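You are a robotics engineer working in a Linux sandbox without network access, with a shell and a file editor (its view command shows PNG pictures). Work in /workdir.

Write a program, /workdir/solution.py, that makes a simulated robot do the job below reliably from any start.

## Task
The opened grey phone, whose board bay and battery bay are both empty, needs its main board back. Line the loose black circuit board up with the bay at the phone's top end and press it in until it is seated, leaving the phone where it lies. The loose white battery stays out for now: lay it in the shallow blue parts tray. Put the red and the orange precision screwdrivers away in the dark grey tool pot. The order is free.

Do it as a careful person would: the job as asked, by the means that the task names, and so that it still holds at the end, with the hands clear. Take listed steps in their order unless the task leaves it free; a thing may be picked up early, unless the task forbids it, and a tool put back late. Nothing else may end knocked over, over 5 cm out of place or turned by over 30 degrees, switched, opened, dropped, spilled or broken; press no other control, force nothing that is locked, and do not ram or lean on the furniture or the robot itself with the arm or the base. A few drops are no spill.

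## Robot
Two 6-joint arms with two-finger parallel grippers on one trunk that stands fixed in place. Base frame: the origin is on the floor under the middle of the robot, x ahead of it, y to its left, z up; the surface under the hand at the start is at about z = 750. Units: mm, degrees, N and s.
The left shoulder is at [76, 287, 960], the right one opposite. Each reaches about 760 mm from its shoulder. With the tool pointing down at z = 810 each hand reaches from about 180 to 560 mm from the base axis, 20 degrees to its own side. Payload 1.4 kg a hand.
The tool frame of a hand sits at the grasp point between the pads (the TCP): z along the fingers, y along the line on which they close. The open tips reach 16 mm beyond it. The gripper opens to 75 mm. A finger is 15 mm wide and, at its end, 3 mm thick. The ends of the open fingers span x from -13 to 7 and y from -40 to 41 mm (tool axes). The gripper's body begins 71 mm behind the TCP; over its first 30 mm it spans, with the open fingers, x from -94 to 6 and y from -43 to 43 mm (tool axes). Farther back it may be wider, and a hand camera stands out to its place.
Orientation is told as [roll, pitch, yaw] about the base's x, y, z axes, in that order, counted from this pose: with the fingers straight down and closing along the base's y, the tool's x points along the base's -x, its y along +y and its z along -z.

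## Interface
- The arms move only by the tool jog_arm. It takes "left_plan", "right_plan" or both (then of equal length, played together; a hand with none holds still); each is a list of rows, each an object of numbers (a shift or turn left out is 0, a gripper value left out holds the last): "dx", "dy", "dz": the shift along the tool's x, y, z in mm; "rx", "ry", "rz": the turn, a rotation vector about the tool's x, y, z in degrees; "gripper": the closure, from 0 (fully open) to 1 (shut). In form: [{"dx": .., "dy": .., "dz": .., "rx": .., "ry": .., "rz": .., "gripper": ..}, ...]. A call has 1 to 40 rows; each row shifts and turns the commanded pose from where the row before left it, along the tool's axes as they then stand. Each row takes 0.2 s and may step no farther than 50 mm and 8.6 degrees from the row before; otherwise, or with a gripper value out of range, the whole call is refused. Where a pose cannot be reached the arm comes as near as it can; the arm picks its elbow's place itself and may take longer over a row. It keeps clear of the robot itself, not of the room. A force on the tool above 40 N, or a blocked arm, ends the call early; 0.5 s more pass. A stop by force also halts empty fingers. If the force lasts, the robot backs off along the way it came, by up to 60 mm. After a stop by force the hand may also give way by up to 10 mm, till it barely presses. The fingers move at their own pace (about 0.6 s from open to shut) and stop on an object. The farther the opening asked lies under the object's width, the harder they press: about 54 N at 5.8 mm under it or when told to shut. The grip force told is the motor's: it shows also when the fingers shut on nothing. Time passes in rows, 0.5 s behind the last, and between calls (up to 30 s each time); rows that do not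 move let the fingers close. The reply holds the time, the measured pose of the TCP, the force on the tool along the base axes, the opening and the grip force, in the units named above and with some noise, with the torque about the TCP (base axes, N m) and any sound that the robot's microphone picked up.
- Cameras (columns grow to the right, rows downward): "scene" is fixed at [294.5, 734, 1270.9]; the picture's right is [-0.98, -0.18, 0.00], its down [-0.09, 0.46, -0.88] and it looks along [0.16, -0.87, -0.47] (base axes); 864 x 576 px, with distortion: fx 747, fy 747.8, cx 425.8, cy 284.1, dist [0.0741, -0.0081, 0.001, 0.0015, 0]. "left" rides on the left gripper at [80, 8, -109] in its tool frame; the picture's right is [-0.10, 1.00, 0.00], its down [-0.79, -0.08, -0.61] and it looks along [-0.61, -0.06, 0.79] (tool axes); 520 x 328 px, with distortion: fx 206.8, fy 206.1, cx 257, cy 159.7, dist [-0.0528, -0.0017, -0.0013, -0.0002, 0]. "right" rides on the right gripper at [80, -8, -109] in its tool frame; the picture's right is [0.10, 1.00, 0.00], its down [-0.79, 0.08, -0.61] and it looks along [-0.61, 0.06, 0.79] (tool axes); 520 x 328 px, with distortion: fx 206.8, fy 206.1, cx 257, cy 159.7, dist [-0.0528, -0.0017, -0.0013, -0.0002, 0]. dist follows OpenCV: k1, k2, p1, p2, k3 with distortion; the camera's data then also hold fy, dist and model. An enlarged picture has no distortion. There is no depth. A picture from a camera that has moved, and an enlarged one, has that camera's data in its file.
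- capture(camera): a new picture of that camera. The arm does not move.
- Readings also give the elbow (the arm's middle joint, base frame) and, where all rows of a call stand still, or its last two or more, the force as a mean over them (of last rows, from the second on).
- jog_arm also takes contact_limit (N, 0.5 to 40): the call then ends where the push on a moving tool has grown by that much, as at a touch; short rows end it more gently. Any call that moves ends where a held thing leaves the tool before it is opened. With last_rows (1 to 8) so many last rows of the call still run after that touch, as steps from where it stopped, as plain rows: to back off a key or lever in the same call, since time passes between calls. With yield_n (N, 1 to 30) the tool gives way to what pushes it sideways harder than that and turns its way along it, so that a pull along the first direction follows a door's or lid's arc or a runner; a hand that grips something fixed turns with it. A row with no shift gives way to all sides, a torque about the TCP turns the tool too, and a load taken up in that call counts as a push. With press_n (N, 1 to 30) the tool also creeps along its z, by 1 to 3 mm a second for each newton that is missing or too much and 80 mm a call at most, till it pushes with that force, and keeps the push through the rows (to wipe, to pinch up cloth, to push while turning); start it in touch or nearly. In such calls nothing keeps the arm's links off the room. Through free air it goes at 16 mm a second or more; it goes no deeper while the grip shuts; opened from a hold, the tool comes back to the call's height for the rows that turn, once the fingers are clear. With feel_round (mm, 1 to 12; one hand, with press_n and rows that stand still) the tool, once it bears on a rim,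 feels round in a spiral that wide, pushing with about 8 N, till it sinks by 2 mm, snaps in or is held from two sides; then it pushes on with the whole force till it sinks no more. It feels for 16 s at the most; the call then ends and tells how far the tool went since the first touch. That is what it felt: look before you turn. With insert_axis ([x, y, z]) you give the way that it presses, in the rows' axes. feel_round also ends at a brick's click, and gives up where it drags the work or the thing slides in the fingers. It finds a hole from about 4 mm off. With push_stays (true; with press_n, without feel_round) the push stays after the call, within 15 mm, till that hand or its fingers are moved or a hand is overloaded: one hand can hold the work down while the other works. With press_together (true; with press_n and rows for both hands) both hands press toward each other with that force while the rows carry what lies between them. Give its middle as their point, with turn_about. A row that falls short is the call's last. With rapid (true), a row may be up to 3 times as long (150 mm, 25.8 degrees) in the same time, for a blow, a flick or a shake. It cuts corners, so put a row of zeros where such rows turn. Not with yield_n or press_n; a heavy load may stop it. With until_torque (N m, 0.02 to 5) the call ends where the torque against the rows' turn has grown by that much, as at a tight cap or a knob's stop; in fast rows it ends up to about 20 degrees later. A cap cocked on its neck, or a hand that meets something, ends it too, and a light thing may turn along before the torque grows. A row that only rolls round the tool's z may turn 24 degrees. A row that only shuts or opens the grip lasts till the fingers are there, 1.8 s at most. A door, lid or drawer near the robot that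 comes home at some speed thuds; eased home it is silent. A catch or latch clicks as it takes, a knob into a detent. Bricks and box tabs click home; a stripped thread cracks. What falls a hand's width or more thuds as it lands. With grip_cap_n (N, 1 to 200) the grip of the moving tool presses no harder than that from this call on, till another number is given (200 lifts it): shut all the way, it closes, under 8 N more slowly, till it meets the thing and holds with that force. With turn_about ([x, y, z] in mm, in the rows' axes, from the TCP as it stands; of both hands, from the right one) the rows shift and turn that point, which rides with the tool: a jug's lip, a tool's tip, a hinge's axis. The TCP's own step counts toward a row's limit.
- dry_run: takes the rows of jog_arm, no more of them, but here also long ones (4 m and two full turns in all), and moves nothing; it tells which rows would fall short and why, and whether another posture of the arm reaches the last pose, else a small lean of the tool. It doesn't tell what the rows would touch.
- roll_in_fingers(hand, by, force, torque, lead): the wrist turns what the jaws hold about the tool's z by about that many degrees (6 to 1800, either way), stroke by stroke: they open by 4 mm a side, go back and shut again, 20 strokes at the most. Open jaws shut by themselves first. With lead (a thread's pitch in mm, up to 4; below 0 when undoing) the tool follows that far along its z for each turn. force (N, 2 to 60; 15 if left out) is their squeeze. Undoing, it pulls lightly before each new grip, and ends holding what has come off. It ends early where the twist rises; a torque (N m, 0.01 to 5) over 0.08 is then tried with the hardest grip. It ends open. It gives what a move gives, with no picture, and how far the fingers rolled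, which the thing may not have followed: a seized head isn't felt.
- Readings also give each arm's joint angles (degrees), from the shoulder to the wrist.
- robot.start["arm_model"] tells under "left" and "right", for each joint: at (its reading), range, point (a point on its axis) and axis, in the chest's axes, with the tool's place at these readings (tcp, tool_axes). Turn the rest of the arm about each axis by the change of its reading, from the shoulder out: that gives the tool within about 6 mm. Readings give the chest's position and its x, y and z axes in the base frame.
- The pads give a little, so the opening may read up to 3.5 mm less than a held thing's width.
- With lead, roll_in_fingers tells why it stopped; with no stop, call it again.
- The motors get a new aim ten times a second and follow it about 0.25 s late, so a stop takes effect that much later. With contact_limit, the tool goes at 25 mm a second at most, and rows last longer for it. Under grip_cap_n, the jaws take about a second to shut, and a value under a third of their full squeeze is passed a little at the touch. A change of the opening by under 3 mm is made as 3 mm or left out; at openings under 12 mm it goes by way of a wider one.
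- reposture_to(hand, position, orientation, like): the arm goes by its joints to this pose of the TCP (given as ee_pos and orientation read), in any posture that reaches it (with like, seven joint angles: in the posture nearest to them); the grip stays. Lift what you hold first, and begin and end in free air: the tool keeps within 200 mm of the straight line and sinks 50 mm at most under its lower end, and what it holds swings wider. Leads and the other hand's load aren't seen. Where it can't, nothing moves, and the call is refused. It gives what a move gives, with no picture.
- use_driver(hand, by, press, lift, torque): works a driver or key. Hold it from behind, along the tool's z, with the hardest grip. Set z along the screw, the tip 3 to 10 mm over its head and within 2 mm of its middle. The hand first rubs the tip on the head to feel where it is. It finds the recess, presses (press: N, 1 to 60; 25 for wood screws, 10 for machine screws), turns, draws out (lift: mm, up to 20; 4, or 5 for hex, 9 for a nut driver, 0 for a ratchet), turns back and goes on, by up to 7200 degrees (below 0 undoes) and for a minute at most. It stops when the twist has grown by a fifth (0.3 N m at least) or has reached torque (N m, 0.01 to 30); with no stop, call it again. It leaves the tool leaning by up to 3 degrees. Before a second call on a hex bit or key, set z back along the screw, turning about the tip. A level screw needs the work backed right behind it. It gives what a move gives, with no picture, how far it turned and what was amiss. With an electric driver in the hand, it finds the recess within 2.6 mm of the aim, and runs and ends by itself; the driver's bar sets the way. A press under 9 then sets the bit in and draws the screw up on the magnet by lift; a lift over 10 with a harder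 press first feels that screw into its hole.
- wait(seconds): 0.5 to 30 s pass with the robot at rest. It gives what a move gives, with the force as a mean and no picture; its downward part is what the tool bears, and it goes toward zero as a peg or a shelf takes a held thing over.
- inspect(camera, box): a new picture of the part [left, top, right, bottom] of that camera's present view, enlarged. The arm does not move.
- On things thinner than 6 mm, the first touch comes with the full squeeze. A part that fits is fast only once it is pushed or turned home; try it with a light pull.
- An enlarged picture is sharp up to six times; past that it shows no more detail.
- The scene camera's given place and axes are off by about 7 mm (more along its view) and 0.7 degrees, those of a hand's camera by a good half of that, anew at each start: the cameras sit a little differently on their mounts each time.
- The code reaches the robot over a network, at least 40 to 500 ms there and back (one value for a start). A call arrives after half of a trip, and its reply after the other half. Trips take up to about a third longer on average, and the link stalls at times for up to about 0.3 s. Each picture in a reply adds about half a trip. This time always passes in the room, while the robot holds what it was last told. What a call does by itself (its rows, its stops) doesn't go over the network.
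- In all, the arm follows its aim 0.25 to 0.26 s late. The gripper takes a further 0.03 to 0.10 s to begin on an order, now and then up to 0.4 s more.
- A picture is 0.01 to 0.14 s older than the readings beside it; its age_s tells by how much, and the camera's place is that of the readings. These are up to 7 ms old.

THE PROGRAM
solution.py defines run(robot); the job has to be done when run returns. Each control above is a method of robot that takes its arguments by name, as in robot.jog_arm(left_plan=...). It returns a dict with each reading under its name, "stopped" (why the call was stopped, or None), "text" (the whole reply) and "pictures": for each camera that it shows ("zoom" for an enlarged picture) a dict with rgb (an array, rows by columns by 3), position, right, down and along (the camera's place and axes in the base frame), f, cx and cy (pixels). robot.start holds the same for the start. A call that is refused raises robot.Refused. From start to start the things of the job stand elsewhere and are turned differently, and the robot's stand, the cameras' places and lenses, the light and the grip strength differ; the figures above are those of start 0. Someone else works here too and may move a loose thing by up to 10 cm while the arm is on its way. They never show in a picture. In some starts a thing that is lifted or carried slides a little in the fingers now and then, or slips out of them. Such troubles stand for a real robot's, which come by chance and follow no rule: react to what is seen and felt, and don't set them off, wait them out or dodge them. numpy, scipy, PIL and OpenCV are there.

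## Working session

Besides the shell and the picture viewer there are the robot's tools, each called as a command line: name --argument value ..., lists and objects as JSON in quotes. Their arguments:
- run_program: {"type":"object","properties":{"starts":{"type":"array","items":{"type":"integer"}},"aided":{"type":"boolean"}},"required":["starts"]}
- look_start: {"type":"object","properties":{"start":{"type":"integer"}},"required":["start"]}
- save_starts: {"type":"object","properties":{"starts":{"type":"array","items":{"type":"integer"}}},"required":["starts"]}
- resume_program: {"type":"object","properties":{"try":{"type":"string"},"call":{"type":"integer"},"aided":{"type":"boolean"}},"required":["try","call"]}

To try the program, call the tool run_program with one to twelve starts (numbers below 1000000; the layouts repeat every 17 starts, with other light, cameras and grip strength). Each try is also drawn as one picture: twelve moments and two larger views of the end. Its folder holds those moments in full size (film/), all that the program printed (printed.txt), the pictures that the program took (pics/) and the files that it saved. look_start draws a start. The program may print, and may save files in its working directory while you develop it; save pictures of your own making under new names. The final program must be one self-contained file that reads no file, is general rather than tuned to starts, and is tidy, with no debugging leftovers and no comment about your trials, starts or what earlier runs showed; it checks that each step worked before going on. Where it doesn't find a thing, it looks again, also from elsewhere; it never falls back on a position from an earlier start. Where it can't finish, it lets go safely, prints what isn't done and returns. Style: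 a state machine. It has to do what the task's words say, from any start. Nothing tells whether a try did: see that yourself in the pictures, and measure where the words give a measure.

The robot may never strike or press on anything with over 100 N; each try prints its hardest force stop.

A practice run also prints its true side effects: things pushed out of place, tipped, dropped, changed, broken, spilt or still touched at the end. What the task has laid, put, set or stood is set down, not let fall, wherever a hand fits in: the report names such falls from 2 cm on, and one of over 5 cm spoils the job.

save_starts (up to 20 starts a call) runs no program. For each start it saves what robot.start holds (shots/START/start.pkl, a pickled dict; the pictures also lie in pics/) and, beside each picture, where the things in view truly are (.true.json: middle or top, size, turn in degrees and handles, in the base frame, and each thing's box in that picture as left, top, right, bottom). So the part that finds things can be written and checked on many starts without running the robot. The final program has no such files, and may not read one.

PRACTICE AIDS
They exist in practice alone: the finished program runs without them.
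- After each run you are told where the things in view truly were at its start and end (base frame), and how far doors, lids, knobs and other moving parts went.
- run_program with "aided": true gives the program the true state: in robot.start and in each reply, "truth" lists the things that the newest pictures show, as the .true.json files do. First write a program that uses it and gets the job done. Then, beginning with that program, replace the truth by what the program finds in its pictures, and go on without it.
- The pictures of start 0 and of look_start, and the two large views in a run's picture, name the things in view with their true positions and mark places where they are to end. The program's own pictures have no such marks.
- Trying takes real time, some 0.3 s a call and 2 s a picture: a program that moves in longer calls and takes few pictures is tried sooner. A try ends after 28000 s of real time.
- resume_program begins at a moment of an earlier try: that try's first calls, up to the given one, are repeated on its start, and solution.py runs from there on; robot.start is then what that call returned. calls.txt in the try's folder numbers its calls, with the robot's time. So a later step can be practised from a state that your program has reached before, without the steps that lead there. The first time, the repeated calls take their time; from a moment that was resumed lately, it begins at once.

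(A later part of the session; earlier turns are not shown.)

```bash
cd /workdir; cat dev/src/50_plan.py
```

```text
# ---------------------------------------------------------------- planning

HOMES = {BOARD: PHONE, RED: POT, ORANGE: POT, BATTERY: TRAY}
HOVER = 42.0
WAIST = 23.0
HARDEST_PUSH = 37


@dataclass
class Grasp:
    """A pinch from above, with the fingertips round the point (along, across, up) of the part."""
    cost: float
    along: float
    yaw: float
    lean: float
    roll: float
    width: float
    opening: float
    across: float = 0.0
    up: float = 0.0

    def tool(self, pose, height=0.0):
        """The tool's pose for the part at this pose."""
        toe = TIP + (0.45 * min(self.lean, 12), 0, 0)
        pivot = pose @ rigid((self.along, self.across, self.up + height + 4.5), (0, 0, self.yaw))
        return pivot @ rigid(turn=(self.roll, 0, 0)) @ rigid((0, 0, -4.5)) @ pointing(lean=self.lean) @ rigid(-toe)


def grasps(part):
    """The ways to take a part, best first. A screwdriver goes into the pot tip first, held at its
    waist; the other grasps serve to lay it elsewhere. The board is taken by its edges, or else by
    its camera block."""
    if part in DRIVERS:
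        places = ((0, WAIST, 180, 7), (0.2, 44, 0, 7), (0.4, WAIST, 0, 7), (0.4, 44, 180, 7),
                  (4, 57, 180, 7), (4, 14, 0, 7), (7, 86, 180, 3))
        found = [Grasp(cost + lean / 10 + (roll / 10) ** 2, along, yaw, lean, roll, width, 26 - abs(roll) / 4)
                 for cost, along, yaw, width in places
                 for lean in (0, 7, 14, 22, 30, 38) for roll in (0, -8, 8, -15, 15, -20, 20, -25, 25)]
    else:
        edges = {BOARD: ((0, 0, 64.5), (0.5, 180, 64.5), (2, 90, 44), (2, 270, 44)),
                 BATTERY: ((0, 90, 61.5), (0, 270, 61.5))}[part]
        block = ((2.7, 0, 18), (2.7, 180, 18), (4.2, 90, 9.5), (4.2, 270, 9.5)) * (part is BOARD)
        found = [Grasp(cost, 0, yaw, 0, 0, width, min(width + 14, WIDEST)) for cost, yaw, width in edges]
        found += [Grasp(cost, 12.45, yaw, 0, 0, width, width + 10, 17.55, 2.0) for cost, yaw, width in block]
        found = [replace(grasp, cost=grasp.cost + lean / 10, lean=lean)
                 for grasp in found for lean in (0, 7, 14, 20, 26)]
    return sorted(found, key=lambda grasp: grasp.cost)


def without(things, *parts):
    return {part: pose for part, pose in things.items() if part not in parts}


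def over(base, part, pose, things):
    """Whether the middle of a part at this pose is over another thing."""
    return base in things and base.distance(things[base], [part.centre(pose)])[0] == 0


def fits(tool, opening, things):
    """Whether the hand has room at this pose."""
    tips, body = (apply(tool, points) for points in hand_points(opening))
    tall = {part: pose for part, pose in things.items() if part.top > 50}
    return (room(tips, things) > 1.5 and room(tips, tall) > 12 and room(body, things) > 12
            and body[:, 2].min() > TABLE + 12 and off_trunk(tool))


def workable(arm, grasp, pose, things):
    """Whether the arm can take or lay a part at this pose."""
    tool = grasp.tool(pose)
    return fits(tool, grasp.opening, things) and arm.reaches(raised(tool, HOVER), tool)


def view_of(arm, point, things, load, leans, distances=(210, 280, 360), yaw=None):
    """A tool pose from which the camera sees this point clear of the fingers and their load."""
    straight = heading(point - arm.shoulder)
    asides = (0.33, -0.33) if len(load) else (0,)
    options = itertools.product(distances, (0, 25, -25), leans, asides)
    for distance, turn, lean, aside in sorted(options, key=lambda way: way[0] / 16 + abs(way[1]) / 6 + way[2]):
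        turned = pointing((straight if yaw is None else yaw) + turn, lean)
        tool = rigid(point - distance * apply(turned, (-0.3, aside, 0.93))) @ turned @ rigid(-arm.mount[:3, 3])
        points = apply(tool, np.vstack([*hand_points(arm.width), load]))
        if fits(tool, arm.width, things) and room(points, things) > 20 and arm.reaches(tool):
            return tool
    raise Setback("there is no place to look from")


def into_pot(arm, held, things, aside=0.0):
    """Three tool poses that take a screwdriver, `held` in the tool's frame, from over the pot down
    to its floor, or None. The driver slants so that the hand stays over the rim."""
    low, high = sorted(apply(held, [(0, 0, 4.5), (102, 0, 4.5)]), key=lambda end: -end[0])
    held_lean = heading((low[0] - high[0], high[2] - low[2]))
    pot, others = things[POT], without(things, POT, POTTED)
    hand = np.vstack(hand_points(18))
    options = []
    for turn, slope in itertools.product((0, 12, -12, 24, -24, 36, -36, 50, -50), (60, 66, 72)):
        yaw = heading(pot[:3, 3] - arm.shoulder) + turn
        back = (102 - WAIST) * np.cos(np.radians(slope)) / 2 + 2

        def tool(back, height):
            return (lying(*pot[:2, 3], yaw) @ rigid((-back, aside, height)) @ pointing(lean=held_lean + slope)
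                    @ rigid(-low))

        drop = next((drop for drop in range(4, 30)
                     if room(apply(tool(back, POT_FLOOR + drop), hand), {POT: pot}) > 3), None)
        if drop is not None:
            poses = [tool(11, POT.top + 32), tool(11, POT.top - 25), tool(back, POT_FLOOR + drop)]
            spare = min(room(apply(pose, hand), {p: at for p, at in others.items() if p.top > 50}) for pose in poses)
            if fits(poses[-1], 18, others):
                cost = abs(turn) / 25 + abs(slope - 65) / 10 + max(drop - 12, 0) / 4 + max(45 - spare, 0) / 8
                options.append((cost, poses))
    return next((poses for _, poses in sorted(options, key=lambda option: option[0]) if arm.reaches(*poses)), None)


def into_tray(arm, grasp, things):
    """The battery's pose in the tray that suits this grasp, or None."""
    poses = [things[TRAY] @ rigid((0, 0, TRAY_FLOOR), (0, 0, yaw)) for yaw in (90, 270)]
    poses.sort(key=lambda pose: grasp.tool(pose)[:3, 0] @ arm.outward(pose))
    return next((pose for pose in poses if workable(arm, grasp, pose, without(things, BATTERY, TRAY))), None)


def fingertips_at(point, yaw, lean):
    """The tool's pose with the shut fingertips on a point."""
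    return Grasp(0, 0, yaw, lean, 0, 0, 0).tool(rigid(point))


def onto_board(arm, things):
    """A tool pose for the shut fingertips on the board in its bay that bears a hard push."""
    point, others = np.r_[things[BOARD][:2, 3], TABLE + 7.5], without(things, BOARD, PHONE)
    for turn, lean in itertools.product((0, 35, -35, 70, -70), (0, 7, 14, -8, 20, 26)):
        tool = fingertips_at(point, heading(arm.pose[:3, 1]) - 90 + turn, lean)
        if fits(raised(tool, 4), 0, others) and arm.reaches(raised(tool, 20), tool):
            if off_trunk(arm.pose_at(arm.leading(arm.joints_for(tool, arm.seed), (0, 0, -HARDEST_PUSH)))):
                return tool
    raise Setback("the board can't be pressed")


def deliverable(arm, part, grasp, things):
    """Whether the arm can take the part to its home in this grasp, with some reach to spare."""
    home = HOMES[part]
    things = {**without(things, part), home: rigid(10 * arm.outward(things[home])) @ things[home]}
    if part is BOARD:
        return workable(arm, grasp, raised(things[PHONE], PHONE.top), without(things, PHONE))
    if part is BATTERY:
        return into_tray(arm, grasp, things) is not None
    return grasp.along == WAIST and grasp.yaw == 180 and grasp.lean < 15 and (
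        into_pot(arm, inv(replace(grasp, roll=0).tool(np.eye(4))), things) is not None)


@dataclass
class Plan:
    """Which arm takes a part and how; with `stop`, it lays it there to be taken anew."""
    arm: Arm
    grasp: Grasp
    stop: np.ndarray = None


def surroundings(part, things):
    """The things round a part. For one that may lie on the phone or in the tray, the phone is left
    out and the tray is hollow."""
    if not propped(things[part]):
        return without(things, part)
    return {TRAY_WALL if other is TRAY else other: pose for other, pose in without(things, part, PHONE).items()}


def homeward_plans(arms, part, things):
    """The plans by which the part could be taken home, wherever it lay; best first."""
    arms = sorted(arms, key=lambda arm: sum(norm(things[p][:3, 3] - arm.shoulder) for p in (part, HOMES[part])))
    plans, known = [], {}
    for grasp, arm in itertools.product(grasps(part), arms):
        key = (arm, grasp.along, grasp.yaw, grasp.lean)
        if key not in known:
            known[key] = deliverable(arm, part, grasp, things)
        if known[key]:
            plans.append(Plan(arm, grasp))
    return plans


def workable_plans(plans, pose, things, dearest=np.inf):
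    return (plan for plan in plans if plan.grasp.cost <= dearest and workable(plan.arm, plan.grasp, pose, things))


def taking_plans(plans, part, things):
    """The plans that suit the part where it lies. The edges of a propped board give no sure hold."""
    plans = [plan for plan in plans if plan.grasp.up or not (part is BOARD and propped(things[part]))]
    return workable_plans(plans, things[part], surroundings(part, things))


def inland(point, table):
    """How far a point lies within the points `table`, which are known to be on the table."""
    return cv2.pointPolygonTest(cv2.convexHull(np.array(table, np.float32)), tuple(map(float, point[:2])), True)


def free_places(part, things, table, near):
    """Poses for the part on bare table near a point."""
    grid = itertools.product(*(np.arange(low, high, 25) for low, high in zip(np.min(table, 0), np.max(table, 0))))
    spots = [spot for spot in grid if inland(spot, table) > 25]
    options = [(norm(spot - near[:2]) + abs(turn), spot, turn)
               for spot in spots for turn in (0, 30, -30, 60, -60, 90, -90, 120, -120, 150, -150)]
    for _, spot, turn in sorted(options):
        pose = lying(*spot, yaw_of(things[part]) + turn) @ rigid((*-part.middle, 0))
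        if room(apply(pose, part.border()), without(things, part)) > 25:
            yield pose


def staged_plan(arms, part, things, table, homeward):
    """A plan that lays the part where one of the `homeward` plans suits it well."""
    others = without(things, part)
    takes = (Plan(arm, grasp) for grasp, arm in itertools.product(grasps(part), arms))
    takes = list(itertools.islice(taking_plans(takes, part, things), 24))
    if not (takes and homeward):
        return None
    near = homeward[0].arm.shoulder + 410 * homeward[0].arm.outward(things[part])
    for stop in itertools.islice(free_places(part, things, table, near), 400):
        easy = workable_plans(homeward, stop, others, homeward[0].grasp.cost + 0.1)
        if any(has_leeway(plan, stop, others) for plan in easy):
            for take in takes:
                if workable(take.arm, replace(take.grasp, roll=0), stop, others):
                    return replace(take, stop=stop)
    return None


def has_leeway(plan, pose, things):
    """Whether the plan still works for the part a little turned either way."""
    return all(workable(plan.arm, plan.grasp, pose @ rigid(turn=(0, 0, turn)), things) for turn in (-10, 10))


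def make_plan(arms, part, things, table):
    homeward = homeward_plans(arms, part, things)
    direct = next(taking_plans(homeward, part, things), None)
    if direct and (direct.grasp.cost < 3.8 or part not in DRIVERS):
        return direct
    return staged_plan(arms, part, things, table, homeward) or direct


def freeing_shifts(arm, part, things, table):
    """Level shifts that bring a part into the arm's easy reach and away from other things, best first."""
    options = []
    for length, turn in itertools.product((30, 60), range(0, 360, 20)):
        shift = apply(rigid(turn=(0, 0, turn)), length * arm.outward(things[part]))
        pose = rigid(shift) @ things[part]
        spare = room(apply(pose, part.border()) * (1, 1, 0), without(things, part))
        if spare > 4 and inland(part.centre(pose), table) > 0:
            options.append((abs(norm((part.centre(pose) - arm.shoulder)[:2]) - 400) + 3 * max(25 - spare, 0), shift))
    return [shift for _, shift in sorted(options, key=lambda option: option[0])]


def drag_plan(arm, part, things, table):
    """A freeing shift by which the shut fingertips can take a part along, and the tool's pose at
    the start: on top of a flat part, or on the table behind a screwdriver."""
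    pose, others = things[part], without(things, part)
    for shift in freeing_shifts(arm, part, things, table)[:12]:
        across = pose[:3, 1] @ shift / norm(shift)
        if part not in DRIVERS:
            points = [part.centre(pose)]
        else:
            points = [apply(pose, (x, -17 * np.sign(across), 0)) for x in (45, 20, 70, 5, 90) if abs(across) > 0.5]
            shift = shift * (1 + 10 / norm(shift))
        for point, turn, lean in itertools.product(points, (0, 40, -40), range(0, 43, 7)):
            tool = fingertips_at(point, heading(arm.outward(pose)) + turn, lean)
            way = [raised(rigid(share * shift) @ tool, 0 if part in DRIVERS else 10) for share in (0, 0.5, 1)]
            if all(fits(stop, 0, others) for stop in way) and arm.reaches(raised(tool, 25), tool, way[-1]):
                return shift, tool
    raise Setback(f"the {part.name} can't be reached")
```

```bash
cd /workdir; sed -n 1,330p dev/src/60_job.py
```

```text
# ---------------------------------------------------------------- the job

VIEWS = [(side, rigid(place) @ pointing(yaw, lean)) for side, place, yaw, lean in (
    ("left", (290, 150, 1000), 0, 5), ("right", (290, -150, 1000), 0, 5),
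    ("left", (380, 200, 1030), 0, 39), ("right", (390, -150, 1030), 0, 30),
    ("left", (420, 30, 980), -15, 17), ("right", (420, -20, 1000), 30, 28),
    ("left", (330, 330, 1020), 10, 18), ("right", (340, -330, 980), -10, 10))]
PARKED = {side: rigid((210, 520 * sign, 1010)) @ pointing(60 * sign, 12) for side, sign in zip(SIDES, (1, -1))}
BAY_FRAME = np.array([(x, y, 3) for x in (-70, 30) for y in (-42, 42)])
TILES = [np.array([(left, 0.05), (left + 0.45, 0.5)]) for left in (0.275, 0, 0.55)]
NOTHING = np.zeros((0, 3))
SQUEEZE = {BOARD: 22.0, BATTERY: 25.0, RED: 45.0, ORANGE: 45.0}
TASKS = {BOARD: "the main board is not seated in the phone", RED: "the red screwdriver is not in the pot",
         ORANGE: "the orange screwdriver is not in the pot", BATTERY: "the battery is not in the tray"}
FARTHEST = 900.0
TRIES = 7


class Job:
    """The state machine. Each state is a method that returns the next; a Setback leads to `recover`."""

    def __init__(self, robot):
        self.robot = robot
        self.arms = {side: Arm(robot, side) for side in SIDES}
        self.where, self.table = {}, []
        self.done, self.tries, self.rounds = set(), Counter(), Counter()
        self.arm = self.arms["left"]
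        self.part = self.plan = self.held = self.origin = None
        self.scene = Picture(robot.start["pictures"]["scene"])
        self.scene_error, self.scene_doubt = np.zeros(3), 40.0
        self.bottle_seen_from = np.inf

    def run(self):
        state = self.survey
        while state:
            try:
                state = state()
            except (Setback, self.robot.Refused) as trouble:
                print(f"{state.__name__}: {trouble}")
                state = self.choose if state == self.recover else self.recover
        print("; ".join(task for part, task in TASKS.items() if part not in self.done) or "all is done")

    def again(self, step, limit):
        """Counts a step's rounds within the present try."""
        self.rounds[step] += 1
        if self.rounds[step] > limit:
            raise Setback(f"too many rounds of {step}")

    # ------------------------------------------------------------ moving

    def things(self):
        """What the hands must keep clear of."""
        return self.where if self.held is None else without(self.where, self.part)

    def load(self):
        if self.held is None:
            return NOTHING
        return apply(self.held, np.vstack([self.part.border(), self.part.block()]))

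    def park(self, arm):
        if norm(arm.pose[:3, 3] - PARKED[arm.side][:3, 3]) > 30:
            arm.travel(PARKED[arm.side], self.where, NOTHING)

    def go(self, arm, pose):
        """Takes one arm to a pose, with the other out of its way."""
        for other in self.arms.values():
            if other is not arm:
                self.park(other)
        self.arm = arm
        arm.travel(pose, self.things(), self.load())
        self.check_hold()
        self.watch_pot()

    def rise(self, height):
        """Lifts the hand straight up, drawing it in where its reach ends."""
        arm = self.arm
        for inward in (0, 0.2, 0.5):
            goal = rigid(height * ((0, 0, 1) - inward * arm.outward(arm.pose))) @ arm.pose
            if arm.joints_for(goal, arm.joints, 1.0) is not None:
                break
        arm.move(goal)
        arm.restate()

    def touch_down(self, pose):
        """Lowers the tool to a pose at which something bears it, and leans on that lightly."""
        self.arm.move(raised(pose, -1.5), pace=4)
        self.arm.follow([self.arm.joints], (0, 0, -3))

    def lift_off(self, height):
        """Takes the fingertips off what they push on, and opens them."""
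        self.arm.relax()
        self.rise(height)
        self.arm.grip(WIDEST)

    def holding(self):
        return self.held is not None and abs(self.arm.width - self.plan.grasp.width) < 4

    def check_hold(self):
        if self.held is not None and not self.holding():
            raise Setback(f"the {self.part.name} is not in the fingers")

    def release(self, spare):
        self.held, self.arm.astray = None, True
        self.arm.grip(max(self.arm.width + spare, 15))

    def lay(self, pose):
        """Sets the held part down at a pose and lifts the hand off it."""
        tool = replace(self.plan.grasp, roll=0).tool(pose) if self.part in DRIVERS else pose @ inv(self.held)
        self.arm.settle(raised(tool, 22), level=1.5, height=4)
        self.check_hold()
        self.touch_down(tool)
        self.arm.relax()
        self.release(7)
        self.where[self.part] = pose
        self.rise(HOVER)

    # ------------------------------------------------------------ looking

    def picture(self, points=None):
        return self.arm.picture(points).covered_by(apply(self.arm.pose, self.load()))

    def note(self, part, pose):
        self.where[part] = pose
        if part is POT and POTTED in self.where:
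            self.where[POTTED] = pose
        self.table.extend(apply(pose, part.corners())[:, :2])

    def footing(self, part, pose):
        """How high the phone or the tray holds the part off the table."""
        return max([height for base, height in ((PHONE, PHONE.top), (TRAY, TRAY_FLOOR))
                    if part in HOMES and over(base, part, pose, self.where)], default=0.0)

    def sight(self, part, guess, radius=25.0, least=0.0):
        """Looks closely for a part near `guess` and notes its pose; tells whether it is there."""
        centre = part.centre(guess)
        doubt = 0.07 * norm(centre - (self.arm.pose @ self.arm.mount)[:3, 3])
        extent = np.diag([part.radius + radius / 2] * 2 + [doubt + 25 * (part is POT)])
        picture = self.picture(centre + np.vstack([extent, -extent]))
        for guest in (BOARD, BATTERY):
            if part in (PHONE, TRAY) and guest in self.things():
                picture = picture.covered_by(apply(self.where[guest], guest.block()))
        for score, pose in match(part, self.past_pot(part, picture), centre[:2], radius, 0.6 * part.grain, part.YAWS):
            pose = self.refine(part, picture, pose, guess) if score > max(part.SURE, least) else None
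            if pose is not None:
                self.note(part, pose)
                return True
        return False

    def refine(self, part, picture, flat, guess):
        """The exact pose of a part that seems to lie flat on the table here, or None."""
        footing = self.footing(part, flat)
        if part in DRIVERS:
            pose = trace(part, picture, raised(flat, footing))
            return pose if pose is None else right_way_round(part, picture, pose, guess)
        touched = [other for other, pose in without(self.where, part).items()
                   if part in HOMES and room(apply(flat, part.border()), {other: pose}) < 3]
        pose = find_propped(part, picture, flat) if touched else None
        off_table = pose is not None and (tilt_of(pose) > 4.5 or pose[2, 3] > TABLE + 4.5)
        if footing or off_table and (PHONE in touched or TRAY in touched):
            return pose
        level = self.arm.measure(part, picture, flat)
        return pose if level is None else level

    def past_pot(self, part, picture):
        """The picture without the pot, for a screwdriver that is sought on the table."""
        if part not in DRIVERS or POTTED not in self.where:
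            return picture
        return picture.covered_by(apply(self.where[POTTED], np.vstack([POT.corners(), POT.corners(0, POTTED.top)])))

    def scan(self, part, picture, middle, radius):
        """Seeks a part in a whole view and sights the likeliest places; tells whether it is found."""
        found = match(part, self.past_pot(part, picture), middle, radius, max(part.grain, 2.0), part.YAWS, 3)
        return any(self.sight(part, guess, 15, least=0.4) for score, guess in found
                   if score > part.LIKELY and PEDESTAL_FRONT < part.centre(guess)[0] < FARTHEST)

    def confirm(self, part, radius=25.0):
        """Sights a part where it was seen last, or else round about; if it is gone, it is forgotten."""
        last = self.where[part]
        if not (self.sight(part, last, radius) or self.scan(part, self.picture(), part.centre(last)[:2], 130)):
            del self.where[part]
            raise Setback(f"the {part.name} is not where it was")

    def spot_bottle(self, picture):
        """Notes the bottle where this picture shows it from nearer than any before."""
        pose = find_bottle(picture)
        if pose is not None and gap(pose, picture.pose) < max(self.bottle_seen_from, 400):
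            self.where[BOTTLE], self.bottle_seen_from = pose, gap(pose, picture.pose)

    def watch_pot(self):
        """The pot is tall enough to be in the hands' way, so the fixed camera tells if it is moved."""
        if POT not in self.where:
            return
        box = self.scene.box(self.scene.project(apply(self.where[POT], POT.corners(110, POT.top))))
        pose = find_pot(Picture(self.robot.inspect(camera="scene", box=box)["pictures"]["zoom"]), self.where[POT])
        if pose is None:
            return
        shift = (pose - self.where[POT])[:3, 3] - self.scene_error
        if norm(shift) > self.scene_doubt:
            self.note(POT, rigid(shift) @ self.where[POT])
        else:
            self.scene_error, self.scene_doubt = self.scene_error + shift, 18.0

    def take_post(self, side, view):
        """Brings an arm to a view, with open fingers whose place its camera knows."""
        arm = self.arms[side]
        self.go(arm, view)
        if arm.width < WIDEST - 2:
            arm.grip(WIDEST)
        if not arm.knows_fingers:
            arm.find_fingers()

    def search(self, wanted, views):
        """Looks from one place after another till these things are found."""
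        for side, view in views:
            missing = [part for part in wanted if part not in self.where]
            if not missing:
                return
            if not self.arms[side].reaches(view):
                continue
            self.take_post(side, view)
            picture = self.arm.picture()
            middle = picture.on_level(picture.centre * (1, 0.6), 0)[0, :2]
            for part in missing:
                self.scan(part, self.arm.develop(picture), middle, 300)
            self.spot_bottle(picture)
            for tile in TILES:
                if POT in wanted and POT not in self.where:
                    self.scan(POT, self.arm.enlarged(tile * picture.size), middle, 350)

    def nearer_arm(self, part):
        return min(self.arms.values(), key=lambda arm: norm(part.centre(self.where[part]) - arm.shoulder))

    def look_at(self, point, **options):
        self.go(self.arm, view_of(self.arm, point, self.things(), self.load(), **options))

    def look_over(self, part, distances):
        """Confirms a part from above, with the nearer arm."""
        self.arm = self.nearer_arm(part)
        self.look_at(part.centre(self.where[part]), leans=(0, 7, 14, 26, 38), distances=distances)
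        self.arm.grip(WIDEST)
        self.confirm(part, 40)

    def look_in_hand(self):
        """Measures how the part lies in the fingers."""
        arm, part = self.arm, self.part
        self.check_hold()
        guess = arm.pose @ self.held
        picture = arm.picture(apply(guess, part.corners(12)))
        if part in DRIVERS:
            pose = trace(part, picture, guess)
        else:
            pose = pinpoint(part, picture, [guess], 14, (-6, -3, 0, 3, 6), (3, 3, 3, 5, 5, 3), 0.58)
        if pose is not None:
            self.held = inv(arm.pose) @ pose
        return pose is not None

    def look_at_bay(self, guess):
        """Measures the phone and the board over it; returns the board's pose in the phone's frame."""
        arm = self.arm
        picture = arm.picture(apply(self.where[PHONE], np.vstack([BAY_FRAME, apply(guess, BOARD.corners(8))])))
        cover = apply(self.where[PHONE] @ guess, BOARD.block())
        phone = arm.measure(PHONE, picture.covered_by(cover), self.where[PHONE], (2, 2, 0.7), 0.8)
        if phone is not None:
            self.where[PHONE] = phone
        yaws = range(-12, 13, 3)
        board = pinpoint(BOARD, arm.develop(picture), [self.where[PHONE] @ guess], 14, yaws, [3] * 6, 0.45)
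        if board is None:
            raise Setback("the board is not seen over its bay")
        return inv(self.where[PHONE]) @ board

    # ------------------------------------------------------------ states: finding and taking

    def survey(self):
        self.spot_bottle(self.scene)
        self.search((PHONE, BOARD, BATTERY, TRAY, RED, ORANGE, POT), VIEWS[:4])
        for side, view in VIEWS[:2]:
            if not self.arms[side].knows_fingers:
                self.take_post(side, view)
                for part in (PHONE, BATTERY):
                    if part in self.where:
                        self.sight(part, self.where[part], 45)
        if BOTTLE in self.where and self.bottle_seen_from > 380:
            self.arm = self.nearer_arm(BOTTLE)
            self.look_at(BOTTLE.centre(self.where[BOTTLE]), distances=(400, 470), leans=(35, 45))
            self.spot_bottle(self.picture())
        return self.choose

    def choose(self):
        """Starts a try at the open task that has had the fewest."""
        self.held = None
        self.rounds.clear()
        open_tasks = [part for part in HOMES
                      if part not in self.done and self.tries[part] < TRIES and not self.pinned(part)]
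        if not open_tasks:
            return self.finish
        self.part = min(open_tasks, key=lambda part: self.tries[part] // 3)
        self.tries[self.part] += 1
        return self.locate

    def pinned(self, part):
        """Whether a screwdriver lies on the part."""
        return part in self.where and part not in DRIVERS and any(
            part.distance(self.where[part], apply(self.where[driver], driver.border())).min() == 0
            for driver in DRIVERS if driver in self.where)

    def locate(self):
        part, home = self.part, HOMES[self.part]
        self.search((home, part), VIEWS)
        if home is POT and POT in self.where and part not in self.where:
            self.arm = self.nearer_arm(POT)
            return self.check_pot
        for thing in (home, part):
            if thing not in self.where:
                self.tries[part] += 2
                raise Setback(f"the {thing.name} is not to be seen")
        return self.approach

    def approach(self):
        """Goes over the part and makes sure that the grasp still suits it."""
        self.again("approaching", 8)
        part, pose = self.part, self.where[self.part]
        if part not in DRIVERS and gap(pose, self.where[HOMES[part]]) < 25 and not self.rounds["checking"]:
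            return self.visit_home
        self.plan = make_plan(self.arms.values(), part, self.where, self.table)
        if self.plan is None:
            return self.fetch
        arm, grasp = self.plan.arm, self.plan.grasp
        self.go(arm, grasp.tool(pose, HOVER))
        arm.grip(WIDEST)
        self.confirm(part, 35)
```

```bash
cd /workdir; sed -n 330,600p dev/src/60_job.py
```

```text
        self.confirm(part, 35)
        return self.take if self.suits(25) else self.approach

    def visit_home(self):
        """Has a part checked that was found at its home."""
        part = self.part
        self.look_over(part, (170, 210, 280))
        self.sight(HOMES[part], self.where[HOMES[part]])
        return self.check_bay if part is BOARD else self.check_tray

    def suits(self, leeway):
        """Whether the hand is nearly over its grasp, gets there and has room there."""
        arm, grasp = self.plan.arm, self.plan.grasp
        tool = grasp.tool(self.where[self.part])
        close = gap(tool, arm.pose) < leeway and norm(turn_of(inv(tool) @ arm.pose)) < 15
        reached = all(arm.joints_for(raised(tool, height), arm.joints, 1.0) is not None for height in (20, 0))
        return close and reached and fits(tool, grasp.opening, surroundings(self.part, self.where))

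    def take(self):
        arm, grasp, part = self.arm, self.plan.grasp, self.part
        if part in DRIVERS:
            arm.grip(grasp.opening)
        arm.move(grasp.tool(self.where[part], 20))
        self.confirm(part, 15)
        if arm.width > grasp.opening + 4:
            arm.grip(grasp.opening)
        if not self.suits(12):
            self.rise(25)
            return self.approach
        self.origin = self.where[part]
        arm.settle(grasp.tool(self.origin, 14 if part in DRIVERS else 9), tries=4)
        if propped(self.origin) and part is not BOARD:
            arm.move(grasp.tool(self.origin, 1), pace=3)
            arm.settle(grasp.tool(self.origin, 1), level=2, height=0.8, turn=2, tries=3)
        else:
            self.touch_down(grasp.tool(self.origin))
        height = grasp.tool(self.origin)[2, 3]
        if part in DRIVERS and abs(arm.pose[2, 3] - height) > 3.5 and not self.rounds["feeling"]:
            self.again("feeling", 1)
            arm.learn_height(height)
            self.rise(20)
            return self.take
        if grasp.roll:
            arm.grip(13)
            arm.follow([arm.joints], (0, 0, -4))
        arm.grip(0, SQUEEZE[part])
        self.held = inv(grasp.tool(np.eye(4)))
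        self.check_hold()
        self.rise(HOVER - 10)
        self.look_in_hand()
        if self.plan.stop is not None:
            return self.lay_nearer
        return {PHONE: self.line_up, TRAY: self.lay_in_tray, POT: self.stand_in_pot}[HOMES[part]]

    def lay_nearer(self):
        grasp, stop = replace(self.plan.grasp, roll=0), self.plan.stop
        self.go(self.arm, grasp.tool(stop, HOVER))
        if not fits(grasp.tool(stop), grasp.opening, self.things()):
            raise Setback("the place is no longer free")
        self.lay(stop)
        self.confirm(self.part)
        return self.approach

    def fetch(self):
        """Drags a part that no grasp suits to where it lies flat, free and nearer."""
        part, before = self.part, self.where[self.part]
        arm = self.nearer_arm(part)
        shift, tool = drag_plan(arm, part, self.where, self.table)
        self.go(arm, raised(tool, 25))
        self.confirm(part, 35)
        moved = part.centre(self.where[part]) - part.centre(before)
        if norm(moved) > 25:
            return self.approach
        tool = rigid(moved) @ tool
        arm.grip(0)
        arm.settle(raised(tool, 12), level=2)
        self.touch_down(tool)
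        arm.drag(shift, 2 if part in DRIVERS else 7)
        self.lift_off(HOVER)
        self.where[part] = rigid(shift) @ self.where[part]
        self.confirm(part, 65)
        return self.approach

    # ------------------------------------------------------------ states: the board

    def line_up(self):
        """Brings the board just over its bay and lets it in."""
        arm = self.arm

        def tool(height):
            return raised(self.where[PHONE], height) @ inv(self.held)

        beyond = rigid(-32 * tool(0)[:3, 0] * (1, 1, 0)) @ tool(32)
        self.go(arm, beyond if arm.reaches(beyond) and fits(beyond, arm.width, self.things()) else tool(45))
        self.confirm(PHONE, 35)
        arm.move(tool(24))
        for height in (24, 9.5, 9, 9, 9, 9):
            if height < 24:
                arm.move(tool(height), pace=5)
                arm.settle(tool(height), level=0.5, height=1.2, turn=0.6, tries=10)
            self.check_hold()
            board = self.look_at_bay(inv(self.where[PHONE]) @ arm.pose @ self.held)
            self.held = inv(arm.pose) @ self.where[PHONE] @ board
            if norm(board[:2, 3]) < 0.8 and board[2, 3] < 11 and norm(turn_of(board)) < 1.5:
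                break
        self.release(11)
        self.where[BOARD] = raised(self.where[PHONE], BAY_FLOOR)
        self.rounds["pressing"] = 0
        self.rise(22)
        arm.grip(WIDEST)
        return self.check_bay

    def check_bay(self):
        """Has a board that lies in its bay pressed till it is seated; one on the rim is taken anew."""
        self.again("checking", 9)
        board = self.look_at_bay(inv(self.where[PHONE]) @ self.where[BOARD])
        self.where[BOARD] = self.where[PHONE] @ board
        miss, height, presses = norm(board[:2, 3]), board[2, 3], self.rounds["pressing"]
        if any(arm.snapped for arm in self.arms.values()) or presses > 1 and height < BAY_FLOOR:
            if miss > 4:
                raise Setback("the board is not seen in its bay")
            self.done.add(BOARD)
            return self.choose
        in_bay = miss < 2.2 and height < 7.2 and abs(yaw_of(board)) < 2
        return self.press if in_bay and presses < 2 else self.approach

    def press(self):
        """Pushes straight down with the shut fingertips, ever harder, till the board snaps home."""
        self.rounds["pressing"] += 1
        arm = self.arm
        tool = onto_board(arm, self.where)
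        if gap(tool, arm.pose) > 30:
            self.go(arm, raised(tool, 25))
        arm.grip(0)
        arm.move(raised(tool, 10))
        arm.settle(raised(tool, 10), level=1.5, tries=3)
        self.touch_down(tool)
        touch = arm.joints
        for push in range(7, HARDEST_PUSH + 1, 3):
            if not (arm.snapped or arm.astray):
                arm.follow([touch] * 2, (0, 0, -push))
        self.lift_off(26)
        return self.check_bay

    # ------------------------------------------------------------ states: the battery

    def lay_in_tray(self):
        def goal():
            pose = into_tray(self.arm, self.plan.grasp, self.where)
            if pose is None:
                raise Setback("the tray is out of reach")
            return pose

        self.go(self.arm, raised(goal(), HOVER) @ inv(self.held))
        self.confirm(TRAY)
        self.look_in_hand()
        self.lay(goal())
        return self.check_tray

    def check_tray(self):
        """The battery must lie flat within the tray's wall; else it is taken anew."""
        self.again("checking", 9)
        self.arm.grip(WIDEST)
        self.confirm(BATTERY, 35)
        self.sight(TRAY, self.where[TRAY], 15)
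        corners = apply(inv(self.where[TRAY]) @ self.where[BATTERY], BATTERY.corners())
        if (np.abs(corners[:, :2]) > TRAY.half).any() or corners[:, 2].max() > 10:
            return self.approach
        self.done.add(BATTERY)
        return self.choose

    # ------------------------------------------------------------ states: the screwdrivers

    def stand_in_pot(self):
        arm = self.arm

        def poses():
            way = into_pot(arm, self.held, self.things(), 4 if POTTED in self.where else -4)
            if way is None:
                raise Setback("the pot is out of reach")
            return way

        self.look_at(POT.centre(self.where[POT]), yaw=heading(poses()[0][:3, 2]), leans=(25, 35, 45))
        self.confirm(POT, 50)
        self.look_in_hand()
        above, inside, down = poses()
        self.go(arm, above)
        arm.settle(above, level=2, height=4, turn=2, tries=3)
        self.check_hold()
        arm.move(inside, pace=8)
        arm.move(down, pace=6)
        arm.settle(down, level=3, height=3, turn=3, tries=2)
        self.check_hold()
        if self.handle_shows():
            raise Setback(f"the {self.part.name} has missed the pot")
        self.release(9)
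        del self.where[self.part]
        self.where[POTTED] = self.where[POT]
        arm.move(rigid((0, 0, 14)) @ arm.pose @ rigid((0, 0, -35)))
        arm.move(rigid((0, 0, 50)) @ arm.pose @ rigid((0, 0, -30)), pace=20)
        return self.check_pot

    def handle_shows(self):
        """Whether the lower end of the held screwdriver's handle is in view, not behind the pot's wall."""
        pose = self.arm.pose @ self.held
        x, _, handle, _ = strip(self.part, self.arm.picture(apply(pose, self.part.corners(12))), pose)
        return (handle[x > 50].sum(1) > 6).sum() > 14

    def check_pot(self):
        """The pot must stand with the screwdriver's colour in its mouth; else that is sought round it."""
        part = self.part
        self.arm.grip(WIDEST)
        for leans in ((15, 25, 35, 45), (35, 45)):
            self.look_at(POT.centre(self.where[POT]), leans=leans)
            self.confirm(POT)
            if shows_in_pot(part, self.arm, self.where[POT]):
                self.done.add(part)
                return self.choose
            if self.scan(part, self.picture(), self.where[POT][:2, 3], 130):
                return self.approach
        self.tries[part] += 1
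        raise Setback(f"the {part.name} is not seen in the pot")

    # ------------------------------------------------------------ states: trouble and the end

    def recover(self):
        """Lays back what is still held, frees the hand and has the part sought anew."""
        arm, part = self.arm, self.part
        arm.astray = True
        try:
            if self.held is not None:
                arm.pinch(SQUEEZE[part])
                lost = arm.pose @ self.held
                self.where[part] = lying(*part.centre(lost)[:2], yaw_of(lost)) @ rigid((*-part.middle, 0))
            if self.held is not None and 1.5 < arm.width < self.plan.grasp.width + 4:
                self.plan.grasp = replace(self.plan.grasp, roll=0, width=arm.width)
                self.rise(100 if part in DRIVERS else 25)
                self.go(arm, self.plan.grasp.tool(self.origin, HOVER))
                self.lay(self.origin)
        finally:
            if self.held is not None:
                self.release(8)
            if arm.pose[2, 3] < TABLE + 150:
                self.rise(50)
            arm.grip(WIDEST)
        if part in self.where:
            self.look_over(part, (280, 360))
        return self.choose

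    def finish(self):
        for arm in self.arms.values():
            try:
                self.park(arm)
            except (Setback, self.robot.Refused) as trouble:
                print(f"the {arm.side} arm stays where it is: {trouble}")


def shows_in_pot(driver, arm, pot):
    """Whether the screwdriver's colour is seen in or just over the pot's mouth."""
    mouth = apply(pot, np.vstack([POT.corners(-7, POT.top), POT.corners(0, POT.top + 25)]))
    picture = arm.picture(mouth)
    inside = picture.covered_by(mouth).hidden > picture.hidden
    colours = tones(cv2.GaussianBlur(picture.rgb, (0, 0), 1.5))[inside]
    hue = tones(driver.paint[tuple(driver.cell(np.array((45.0, 0.0))).astype(int))])[1:]
    along, across = colours[:, 1:] @ hue / norm(hue), colours[:, 1:] @ (hue[::-1] * (1, -1)) / norm(hue)
    return np.mean((along > 0.6 * norm(hue)) & (np.abs(across) < 0.3 * along)) > 0.003


def run(robot):
    Job(robot).run()
```

```bash
cd /workdir; cat dev/d10.py; cat dev/d5.py; cat dev/lib.py; cat dev/wrap.py; cat dev/inj.py
```

```text
from d6 import *
T=[];F=[]
for run,i,name,s,pose,t,d in D:
    if s is None or s<.45 or name[0]!='o': continue
    pic=mk(d); part=PARTS[name]; dist=norm(part.centre(pose)[:2]-t['centre'][:2])
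    if t['centre'][2]>770: dist=999
    p=trace(part,pic,pose); q=pose if p is None else p
    x,y,h,sh=strip(part,pic,q)
    if h.sum()<100: continue
    px=pic.project(apply(q,np.stack(np.broadcast_arrays(x[:,None],y,part.level),-1)))
    rgb=pic.sample(px,cv2.GaussianBlur(pic.rgb,(0,0),.8)); tn=tones(rgb)
    hm=np.median(tn[h],0); g=np.median(tn[~h&sh],0); c=np.median(rgb[h],0)
    along,alike=part.tint(rgb); a=along*alike; ref=np.median(a[h])
    past=[np.mean((a[m][:,abs(y)<5]>0.5*ref).sum(1)>3) for m in ((x>-6)&(x<3),(x>73)&(x<82))]
    f=[s,hm[1]/hm[2],(c[1]-c[2])/(c[0]-c[2]),hm[0]-g[0],g[1],g[2],max(past),p is not None]
    (T if dist<60 else F).append((f,run,i))
A=np.array([f for f,*_ in T]);B=np.array([f for f,*_ in F])
print('s hue hsv rel g1 g2 past ok');print(len(A));print(np.percentile(A,[0,1,5,50,95,99,100],axis=0));print(len(B));print(np.percentile(B,[0,5,25,50,95,100],axis=0))
for f,run,i in F:
    if f[-1]: print(run,i,np.array(f))
print('true yellowest'); 
for f,run,i in sorted(T,key=lambda t:-t[0][2])[:6]: print(run,i,np.array(f))
for f,run,i in sorted(T,key=lambda t:-t[0][6])[:6]: print(run,i,np.array(f))
# collects driver sightings once
from lib import *
out=[]
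for d in sorted(glob.glob('/workdir/runs/*/log.pkl')):
    run=d.split('/')[-2]
    if run[:3]<'018': continue
    L=pickle.load(open(d,'rb')); T={}
    for i,(n,k,r) in enumerate(L):
        for t in r.get('truth',[]):
            if 'centre' in t: T[t['name']]=t
        if k.get('thing','').endswith('driver'):
            pic=picof(L[i]); part=PARTS[k['thing']]; t=T.get(part.name.replace(' ',' precision '))
            if t is None: continue
            if 'guess' in k:
                m=match(part,pic,part.centre(k['guess'])[:2],25,0.6*part.grain,part.YAWS)
                if not m or m[0][0]<0.3: continue
                s,pose=m[0]
            else: s,pose=None,k['found']
            pic.rgb=pic.rgb.astype(np.uint8)
            out.append((run,i+1,part.name,s,pose,t,pic))
pickle.dump([o[:-1]+(o[-1].__dict__,) for o in out],open('/tmp/drv.pkl','wb')); print(len(out))
import glob, pickle, sys, time, os
sys.path.insert(0,'/workdir/dev')
from mont import mont
_src=''.join(open(f).read() for f in sorted(glob.glob('/workdir/dev/src/*.py')))
open('/tmp/_sol.py','w').write(_src)
exec(compile(_src,'/tmp/_sol.py','exec'))
np.set_printoptions(precision=2,suppress=True,linewidth=170)
def load(run): return pickle.load(open(glob.glob(f'/workdir/runs/{run}*/log.pkl')[0],'rb'))
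def draw(pic,pts,col=(0,255,0),im=None,sc=1):
    if im is None:
        im=np.ascontiguousarray(np.clip(pic.rgb,0,255).astype(np.uint8)[:,:,::-1])
        if sc!=1: im=cv2.resize(im,None,fx=sc,fy=sc,interpolation=cv2.INTER_CUBIC)
    for u in pts:
        if np.isfinite(u).all() and abs(u).max()<5000: cv2.circle(im,tuple(np.round(((u+0.5)*sc-0.5)*16).astype(int)),10,col,-1,cv2.LINE_AA,4)
    return im
NAMES={'black main':BOARD,'grey phone':PHONE,'white phone':BATTERY,'tray':TRAY,'red prec':RED,'orange prec':ORANGE,'pot':POT}
PARTS={p.name:p for p in (BOARD,PHONE,BATTERY,TRAY,RED,ORANGE,POT)}
def picof(entry):
    n,k,r=entry; d=list(r['pictures'].values())[0]; pic=Picture(d)
    if 'pose' in k: pic.pose=k['pose']; pic.hidden=np.unpackbits(k['hidden'])[:pic.hidden.size].reshape(pic.hidden.shape)
    return pic


# ---------------------------------------------------------------- DEV ONLY
import pickle, time, traceback, os, functools
LOG=[]
np.set_printoptions(precision=1,suppress=True,linewidth=170)
_f=open('dev.txt','w')
def say(*a): print('%3d'%len(LOG),*a,file=_f); _f.flush()
def P(T): return 'None' if T is None else '[%.1f %.1f %.1f | %.1f %.1f %.1f]'%(*T[:3,3],*turn_of(T))
def PT(T): return '[%.1f %.1f %.1f | %.1f %.1f %.1f]'%(*T[:3,3],*Rotation.from_matrix((T@pointing())[:3,:3]).as_euler('xyz',degrees=True))
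class Logged:
    def __init__(s,r): s._r=r; s.start=r.start; s.Refused=r.Refused; LOG.append(('start',{},r.start))
    def __getattr__(s,n):
        def f(**k):
            r=getattr(s._r,n)(**k); LOG.append((n,dict(k),r))
            extra=[l for l in r['text'].split('\n') if n=='jog_arm' and not l.startswith(('left','right','chest','clock','stops so'))]
            extra+=[l[:150] for l in r['text'].split('\n') if 'out of reach' in l and n=='jog_arm']
            if extra: say('   !!',extra, r.get(JOB[0].arm.side+'_wrist_force'))
            return r
        return f
JOB=[None]
TN={BOARD:'black main',PHONE:'grey phone',BATTERY:'white phone',TRAY:'tray',RED:'red prec',ORANGE:'orange prec',POT:'pot',BOTTLE:'bottle'}
def truth(name):
    for _,_,r in LOG[::-1]:
        for t in r.get('truth',[]):
            if name in t['name'] and 'centre' in t and 'goal' not in t['name'] and 'key' not in t['name']: return t
def err(part,pose):
    t=truth(TN[part])
    if t is None or pose is None: return ''
    return 'err %s true %s y%d t%d'%(part.centre(pose)[:2]-t['centre'][:2],[int(v) for v in t['centre']],t['yaw'],t['tilt'])
LAST={}
def _hook(owner,name,after=None,before=None):
    g=owner if isinstance(owner,dict) else None
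    f=g[name] if g else getattr(owner,name)
    @functools.wraps(f)
    def w(*a,**k):
        if before: before(*a,**k)
        r=f(*a,**k)
        if after: after(r,*a,**k)
        return r
    if g: g[name]=w
    else: setattr(owner,name,w)
def _pic(r,arm,*a,**k): LOG[-1][1].update(pose=r.pose,hidden=np.packbits(r.hidden),tool=arm.pose)
_hook(Arm,'picture',_pic); _hook(Arm,'enlarged',_pic)
def _dev(r,arm,pic): [e[1].update(pose=r.pose) for e in LOG[-1:] if e[2].get('pictures') and len(r.rgb)==len(list(e[2]['pictures'].values())[0]['rgb'])]
_hook(Arm,'develop',_dev)
def _m(r,part,pic,c,rad,*a,**k):
    LAST['m']=r[0][0] if r else -1
    if rad>125: say('   wide',part.name,' '.join('%.2f(%d,%d)'%(s,*part.centre(p)[:2]) for s,p in r))
_hook(globals(),'match',_m)
_hook(globals(),'fit_contour',lambda r,pic,c,pl,cov,*a,**k:LAST.update(f='sup %.2f sh %.2f'%(r.support,r.shown)+(' X%.0f'%(r.values[:16]@np.linalg.solve(cov[:16,:16],r.values[:16])) if len(cov)>16 else '')))
def _s(r,job,part,guess,*a,**k):
    LOG[-1][1].update(thing=part.name,found=job.where.get(part) if r else None,guess=guess)
    say('  sight',job.arm.side[0],part.name,'OK' if r else 'NO','m %.2f'%LAST.get('m',0),LAST.get('f'),(P(job.where[part])+err(part,job.where[part])) if r else part.centre(guess))
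_hook(Job,'sight',_s,lambda *a,**k:LAST.clear())
_hook(globals(),'find_bottle',lambda r,*a:say('  bottle',P(r),err(BOTTLE,r)))
_hook(globals(),'find_pot',lambda r,*a:(LOG[-1][1].update(thing=POT.name,found=r,guess=a[1]),say('  scenepot',r is not None,'m %.2f'%LAST.get('m',0),LAST.get('f'),err(POT,r))))
_hook(Arm,'find_fingers',lambda r,a:say('  fingers',LAST['f'],a.errors[6:9]))
def _h(r,job):
    LOG[-1][1].update(thing=job.part.name,found=job.arm.pose@job.held)
    say('  hand',r,'m %.2f'%LAST.get('m',0),LAST.get('f'),'w',job.arm.width,P(job.plan.grasp.tool(np.eye(4))@job.held),err(job.part,job.arm.pose@job.held))
_hook(Job,'look_in_hand',_h)
def _b(r,job,g):
    LOG[-1][1].update(thing=BOARD.name,found=job.where[PHONE]@r,phone=job.where[PHONE]); t=truth('black main'); p=truth('opened grey')
    say('  bay',P(r),LAST.get('f'),'ph',LAST.get('ph'),t and (np.subtract(t['centre'],p['centre'])-(50,0,0),t['yaw']-p['yaw'],t['tilt'],t['foot_top_z']))
_hook(Job,'look_at_bay',_b)
_hook(Arm,'measure',lambda r,*a,**k:LAST.update(ph=LAST['f']))
_hook(globals(),'make_plan',lambda p,*a:say('  plan',p and (p.arm.side,p.grasp,P(p.stop))))
_hook(globals(),'shows_in_pot',lambda r,*a:say('  shows',r))
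_hook(Job,'handle_shows',lambda r,job:say('  handle_shows',r))
_hook(globals(),'drag_plan',lambda r,*a:say('  drag',r[0],PT(r[1])))
_hook(Job,'touch_down',lambda r,job,pose:say('  touch',(job.arm.pose-pose)[:3,3],LOG[-1][2][job.arm.side+'_wrist_force']))
_hook(Job,'release',None,lambda job,s:say('  release',PT(job.arm.pose),job.arm.width))
for _n in 'survey locate approach take lay_nearer fetch line_up check_bay visit_home press lay_in_tray check_tray stand_in_pot check_pot recover finish'.split():
    _hook(Job,_n,None,lambda job,_n=_n:(JOB.__setitem__(0,job),say(_n.upper(),job.part and job.part.name)))
_print=print
def print(*a,**k):
    if 'file' not in k: say('PRINT',*a)
    _print(*a,**k)
_run=run
def run(robot):
    try: _run(Logged(robot))
    except Exception: say(traceback.format_exc()); _print('CRASH',traceback.format_exc()[-400:])
    finally: pickle.dump(LOG,open('log.pkl','wb'))


# ---------------------------------------------------------------- DEV ONLY: own test faults
_rng=[None]; _used=set()
KINDS=dict(B=['offset','high','far'],T=['rim','rim','way'],D=['beside','look','way'])
KINDS=dict(B=[],T=['way'],D=['beside'])
_kind={}
def _drop(job,what):
    say('PRINT INJECT',what,job.part.name); _used.add(job.part)
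    job.arm.play([{"gripper": float(np.clip(1-(job.arm.width+12)/WIDEST,0,1))},{},{}])
    job.arm.astray=True
    raise Setback('injected')
def _due(job,kind):
    if _rng[0] is None:
        _rng[0]=np.random.default_rng(int(abs(sum(job.robot.start['left_ee_pos'])+7*sum(job.robot.start['right_ee_pos']))*10))
        for p,k in ((BOARD,'B'),(BATTERY,'T'),(RED,'D'),(ORANGE,'D')): _kind[p]=_rng[0].choice(KINDS[k]) if KINDS[k] else None
    return job.held is not None and job.part not in _used and _kind[job.part]==kind
def _dir(r): a=_rng[0].uniform(0,2*np.pi); return np.array([r*np.cos(a),r*np.sin(a),0])
def _shift(job,d,yaw=0):
    p=job.arm.pose; c=rigid(p[:3,3]); job.arm.move(rigid(d)@c@rigid(turn=(0,0,yaw))@inv(c)@p)
_rel=Job.release
def _release(job,spare):
    if job.part is BOARD and spare==11 and _due(job,'offset'):
        d=_dir(_rng[0].uniform(3,7))+(0,0,2); y=_rng[0].uniform(-4,4); _shift(job,d,y); _used.add(BOARD); say('PRINT INJECT offset',d,y)
    _rel(job,spare)
Job.release=_release
_bay=Job.look_at_bay
def _look(job,g):
    if _due(job,'high'): d=_dir(_rng[0].uniform(5,15)); _shift(job,d,_rng[0].uniform(-8,8)); _drop(job,('high',d))
    if _due(job,'far'): d=_dir(_rng[0].uniform(20,45)); _shift(job,d,_rng[0].uniform(-15,15)); _drop(job,('far',d))
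    return _bay(job,g)
Job.look_at_bay=_look
_lay=Job.lay
def _l(job,pose):
    if job.part is BATTERY and job.plan.stop is None and _due(job,'rim'):
        d=_dir(_rng[0].uniform(20,45)); _shift(job,d-(0,0,10)); _drop(job,('rim',d))
    _lay(job,pose)
Job.lay=_l
_go=Job.go
def _g(job,arm,pose):
    if _due(job,'way'):
        p=between(arm.pose,pose,_rng[0].uniform(0.3,0.8)); p[2,3]=max(p[2,3],arm.pose[2,3]+25)
        try: _go(job,arm,p)
        except Setback: pass
        else: _drop(job,'way')
    _go(job,arm,pose)
Job.go=_g
_hand=Job.look_in_hand
def _hh(job):
    if job.part in DRIVERS and job.arm.pose[2,3]>TABLE+90:
        if _due(job,'look'): _drop(job,'look')
        if _due(job,'beside'):
            a=into_pot(job.arm,job.held,job.things())[0]; d=-job.arm.outward(a)*_rng[0].uniform(45,70)+_dir(15)
            job.go(job.arm,rigid(d)@a); _drop(job,('beside',d))
    return _hand(job)
Job.look_in_hand=_hh
```

```bash
cd /workdir/dev; cat d6.py; ls -la /tmp/drv.pkl; timeout 550 python3 d10.py
```

```text
from lib import *
D=pickle.load(open('/tmp/drv.pkl','rb'))
def mk(d):
    p=Picture.__new__(Picture); p.__dict__.update(d); p.rgb=p.rgb.astype(np.float32); return p
def like(driver,picture,pose):
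    x, y, handle, shown = strip(driver, picture, pose)
    radii, model = handle.sum(1) / 4, np.interp(x, *driver.HANDLE.T)
    known = shown[:, np.abs(y) < 5].all(1) & (np.abs(x - x.mean()) < 27.5)
    uneven = (model - model[::-1]) * known * known[::-1]
    return (radii - radii[::-1]) @ uneven / max(uneven @ uneven, 5)
def test():
    none=[];ls=[];fa=[];hn=[]
    for run,i,name,s,pose,t,d in D:
        pic=mk(d); part=PARTS[name]; true=norm(part.centre(pose)[:2]-t['centre'][:2])<55
        p=trace(part,pic,pose)
        if s is None:
            if p is None: hn.append((run,i))
        elif true and s>0.45:
            if p is None: none.append((run,i))
            elif t['tilt']>75: ls.append((round(like(part,pic,p)*np.sign(np.cos(np.radians(yaw_of(p)-t['yaw']-95))),2),run,i))
        elif not true and p is not None: fa.append((run,i,round(s,2)))
    print('none',none); print('hand none',len(hn),'of',sum(o[3] is None for o in D),hn); print('like',len(ls),sorted(ls)[:10],np.percentile([l[0] for l in ls],[10,50])); print('false',[f for f in fa if f[2]>0.4])
if __name__=='__main__': test()
-rw-r--r-- 1 agent agent 747740843 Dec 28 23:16 /tmp/drv.pkl
s hue hsv rel g1 g2 past ok
299
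[[ 0.48  0.2   0.36 -0.51 -0.16 -0.21  0.    0.  ]
 [ 0.5   0.22  0.38 -0.36 -0.14 -0.2   0.    0.  ]
 [ 0.73  0.24  0.51 -0.32 -0.13 -0.18  0.    1.  ]
 [ 0.88  0.29  0.59 -0.14 -0.06 -0.08  0.    1.  ]
 [ 0.93  0.38  0.65  0.04  0.05  0.07  0.    1.  ]
 [ 0.95  0.72  0.66  0.1   0.2   0.23  1.    1.  ]
 [ 0.96  0.76  0.69  0.33  0.28  0.36  1.    1.  ]]
118
[[ 0.46  0.11  0.4  -0.45 -0.04 -0.04  0.    0.  ]
 [ 0.51  0.15  0.72 -0.27 -0.    0.01  0.    0.  ]
 [ 0.56  0.16  0.74 -0.26  0.02  0.06  0.65  0.  ]
 [ 0.6   0.17  0.78 -0.23  0.05  0.13  0.94  0.  ]
 [ 0.69  0.22  0.8   0.38  0.17  0.39  1.    1.  ]
 [ 0.73  0.7   0.85  0.42  0.33  0.53  1.    1.  ]]
025_start64 299 [0.54 0.16 0.78 0.4  0.14 0.37 0.   1.  ]
025_start64 338 [0.58 0.16 0.78 0.39 0.13 0.36 0.   1.  ]
025_start64 489 [0.54 0.16 0.78 0.39 0.13 0.36 0.   1.  ]
025_start64 528 [0.56 0.16 0.78 0.37 0.13 0.34 0.12 1.  ]
025_start64 567 [0.62 0.16 0.78 0.39 0.14 0.37 0.   1.  ]
025_start64 606 [0.56 0.16 0.78 0.38 0.13 0.36 0.06 1.  ]
025_start65 249 [ 0.73  0.21  0.72 -0.28  0.08  0.1   1.    1.  ]
025_start65 255 [ 0.66  0.22  0.71 -0.28  0.08  0.1   1.    1.  ]
true yellowest
022_start56 154 [ 0.88  0.2   0.69  0.   -0.16 -0.17  0.    1.  ]
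020_start50 397 [ 0.92  0.22  0.67  0.02 -0.14 -0.17  0.    1.  ]
024_start50 244 [ 0.92  0.24  0.66  0.02 -0.14 -0.17  0.    1.  ]
023_start60 175 [ 0.9   0.24  0.66  0.03 -0.13 -0.13  0.    1.  ]
024_start55 336 [ 0.92  0.23  0.66  0.   -0.12 -0.08  0.    1.  ]
022_start56 151 [ 0.88  0.22  0.66  0.01 -0.15 -0.17  0.    1.  ]
020_start49 323 [ 0.88  0.26  0.61 -0.07 -0.11 -0.12  1.    1.  ]
025_start47 267 [ 0.48  0.75  0.36 -0.02  0.   -0.02  1.    0.  ]
025_start47 269 [ 0.5   0.75  0.37 -0.07 -0.   -0.03  1.    0.  ]
025_start47 541 [0.67 0.71 0.38 0.33 0.23 0.27 1.   0.  ]
025_start47 614 [0.67 0.72 0.38 0.33 0.22 0.26 1.   0.  ]
025_start47 659 [ 0.5   0.76  0.37 -0.07 -0.   -0.02  1.    0.  ]
```

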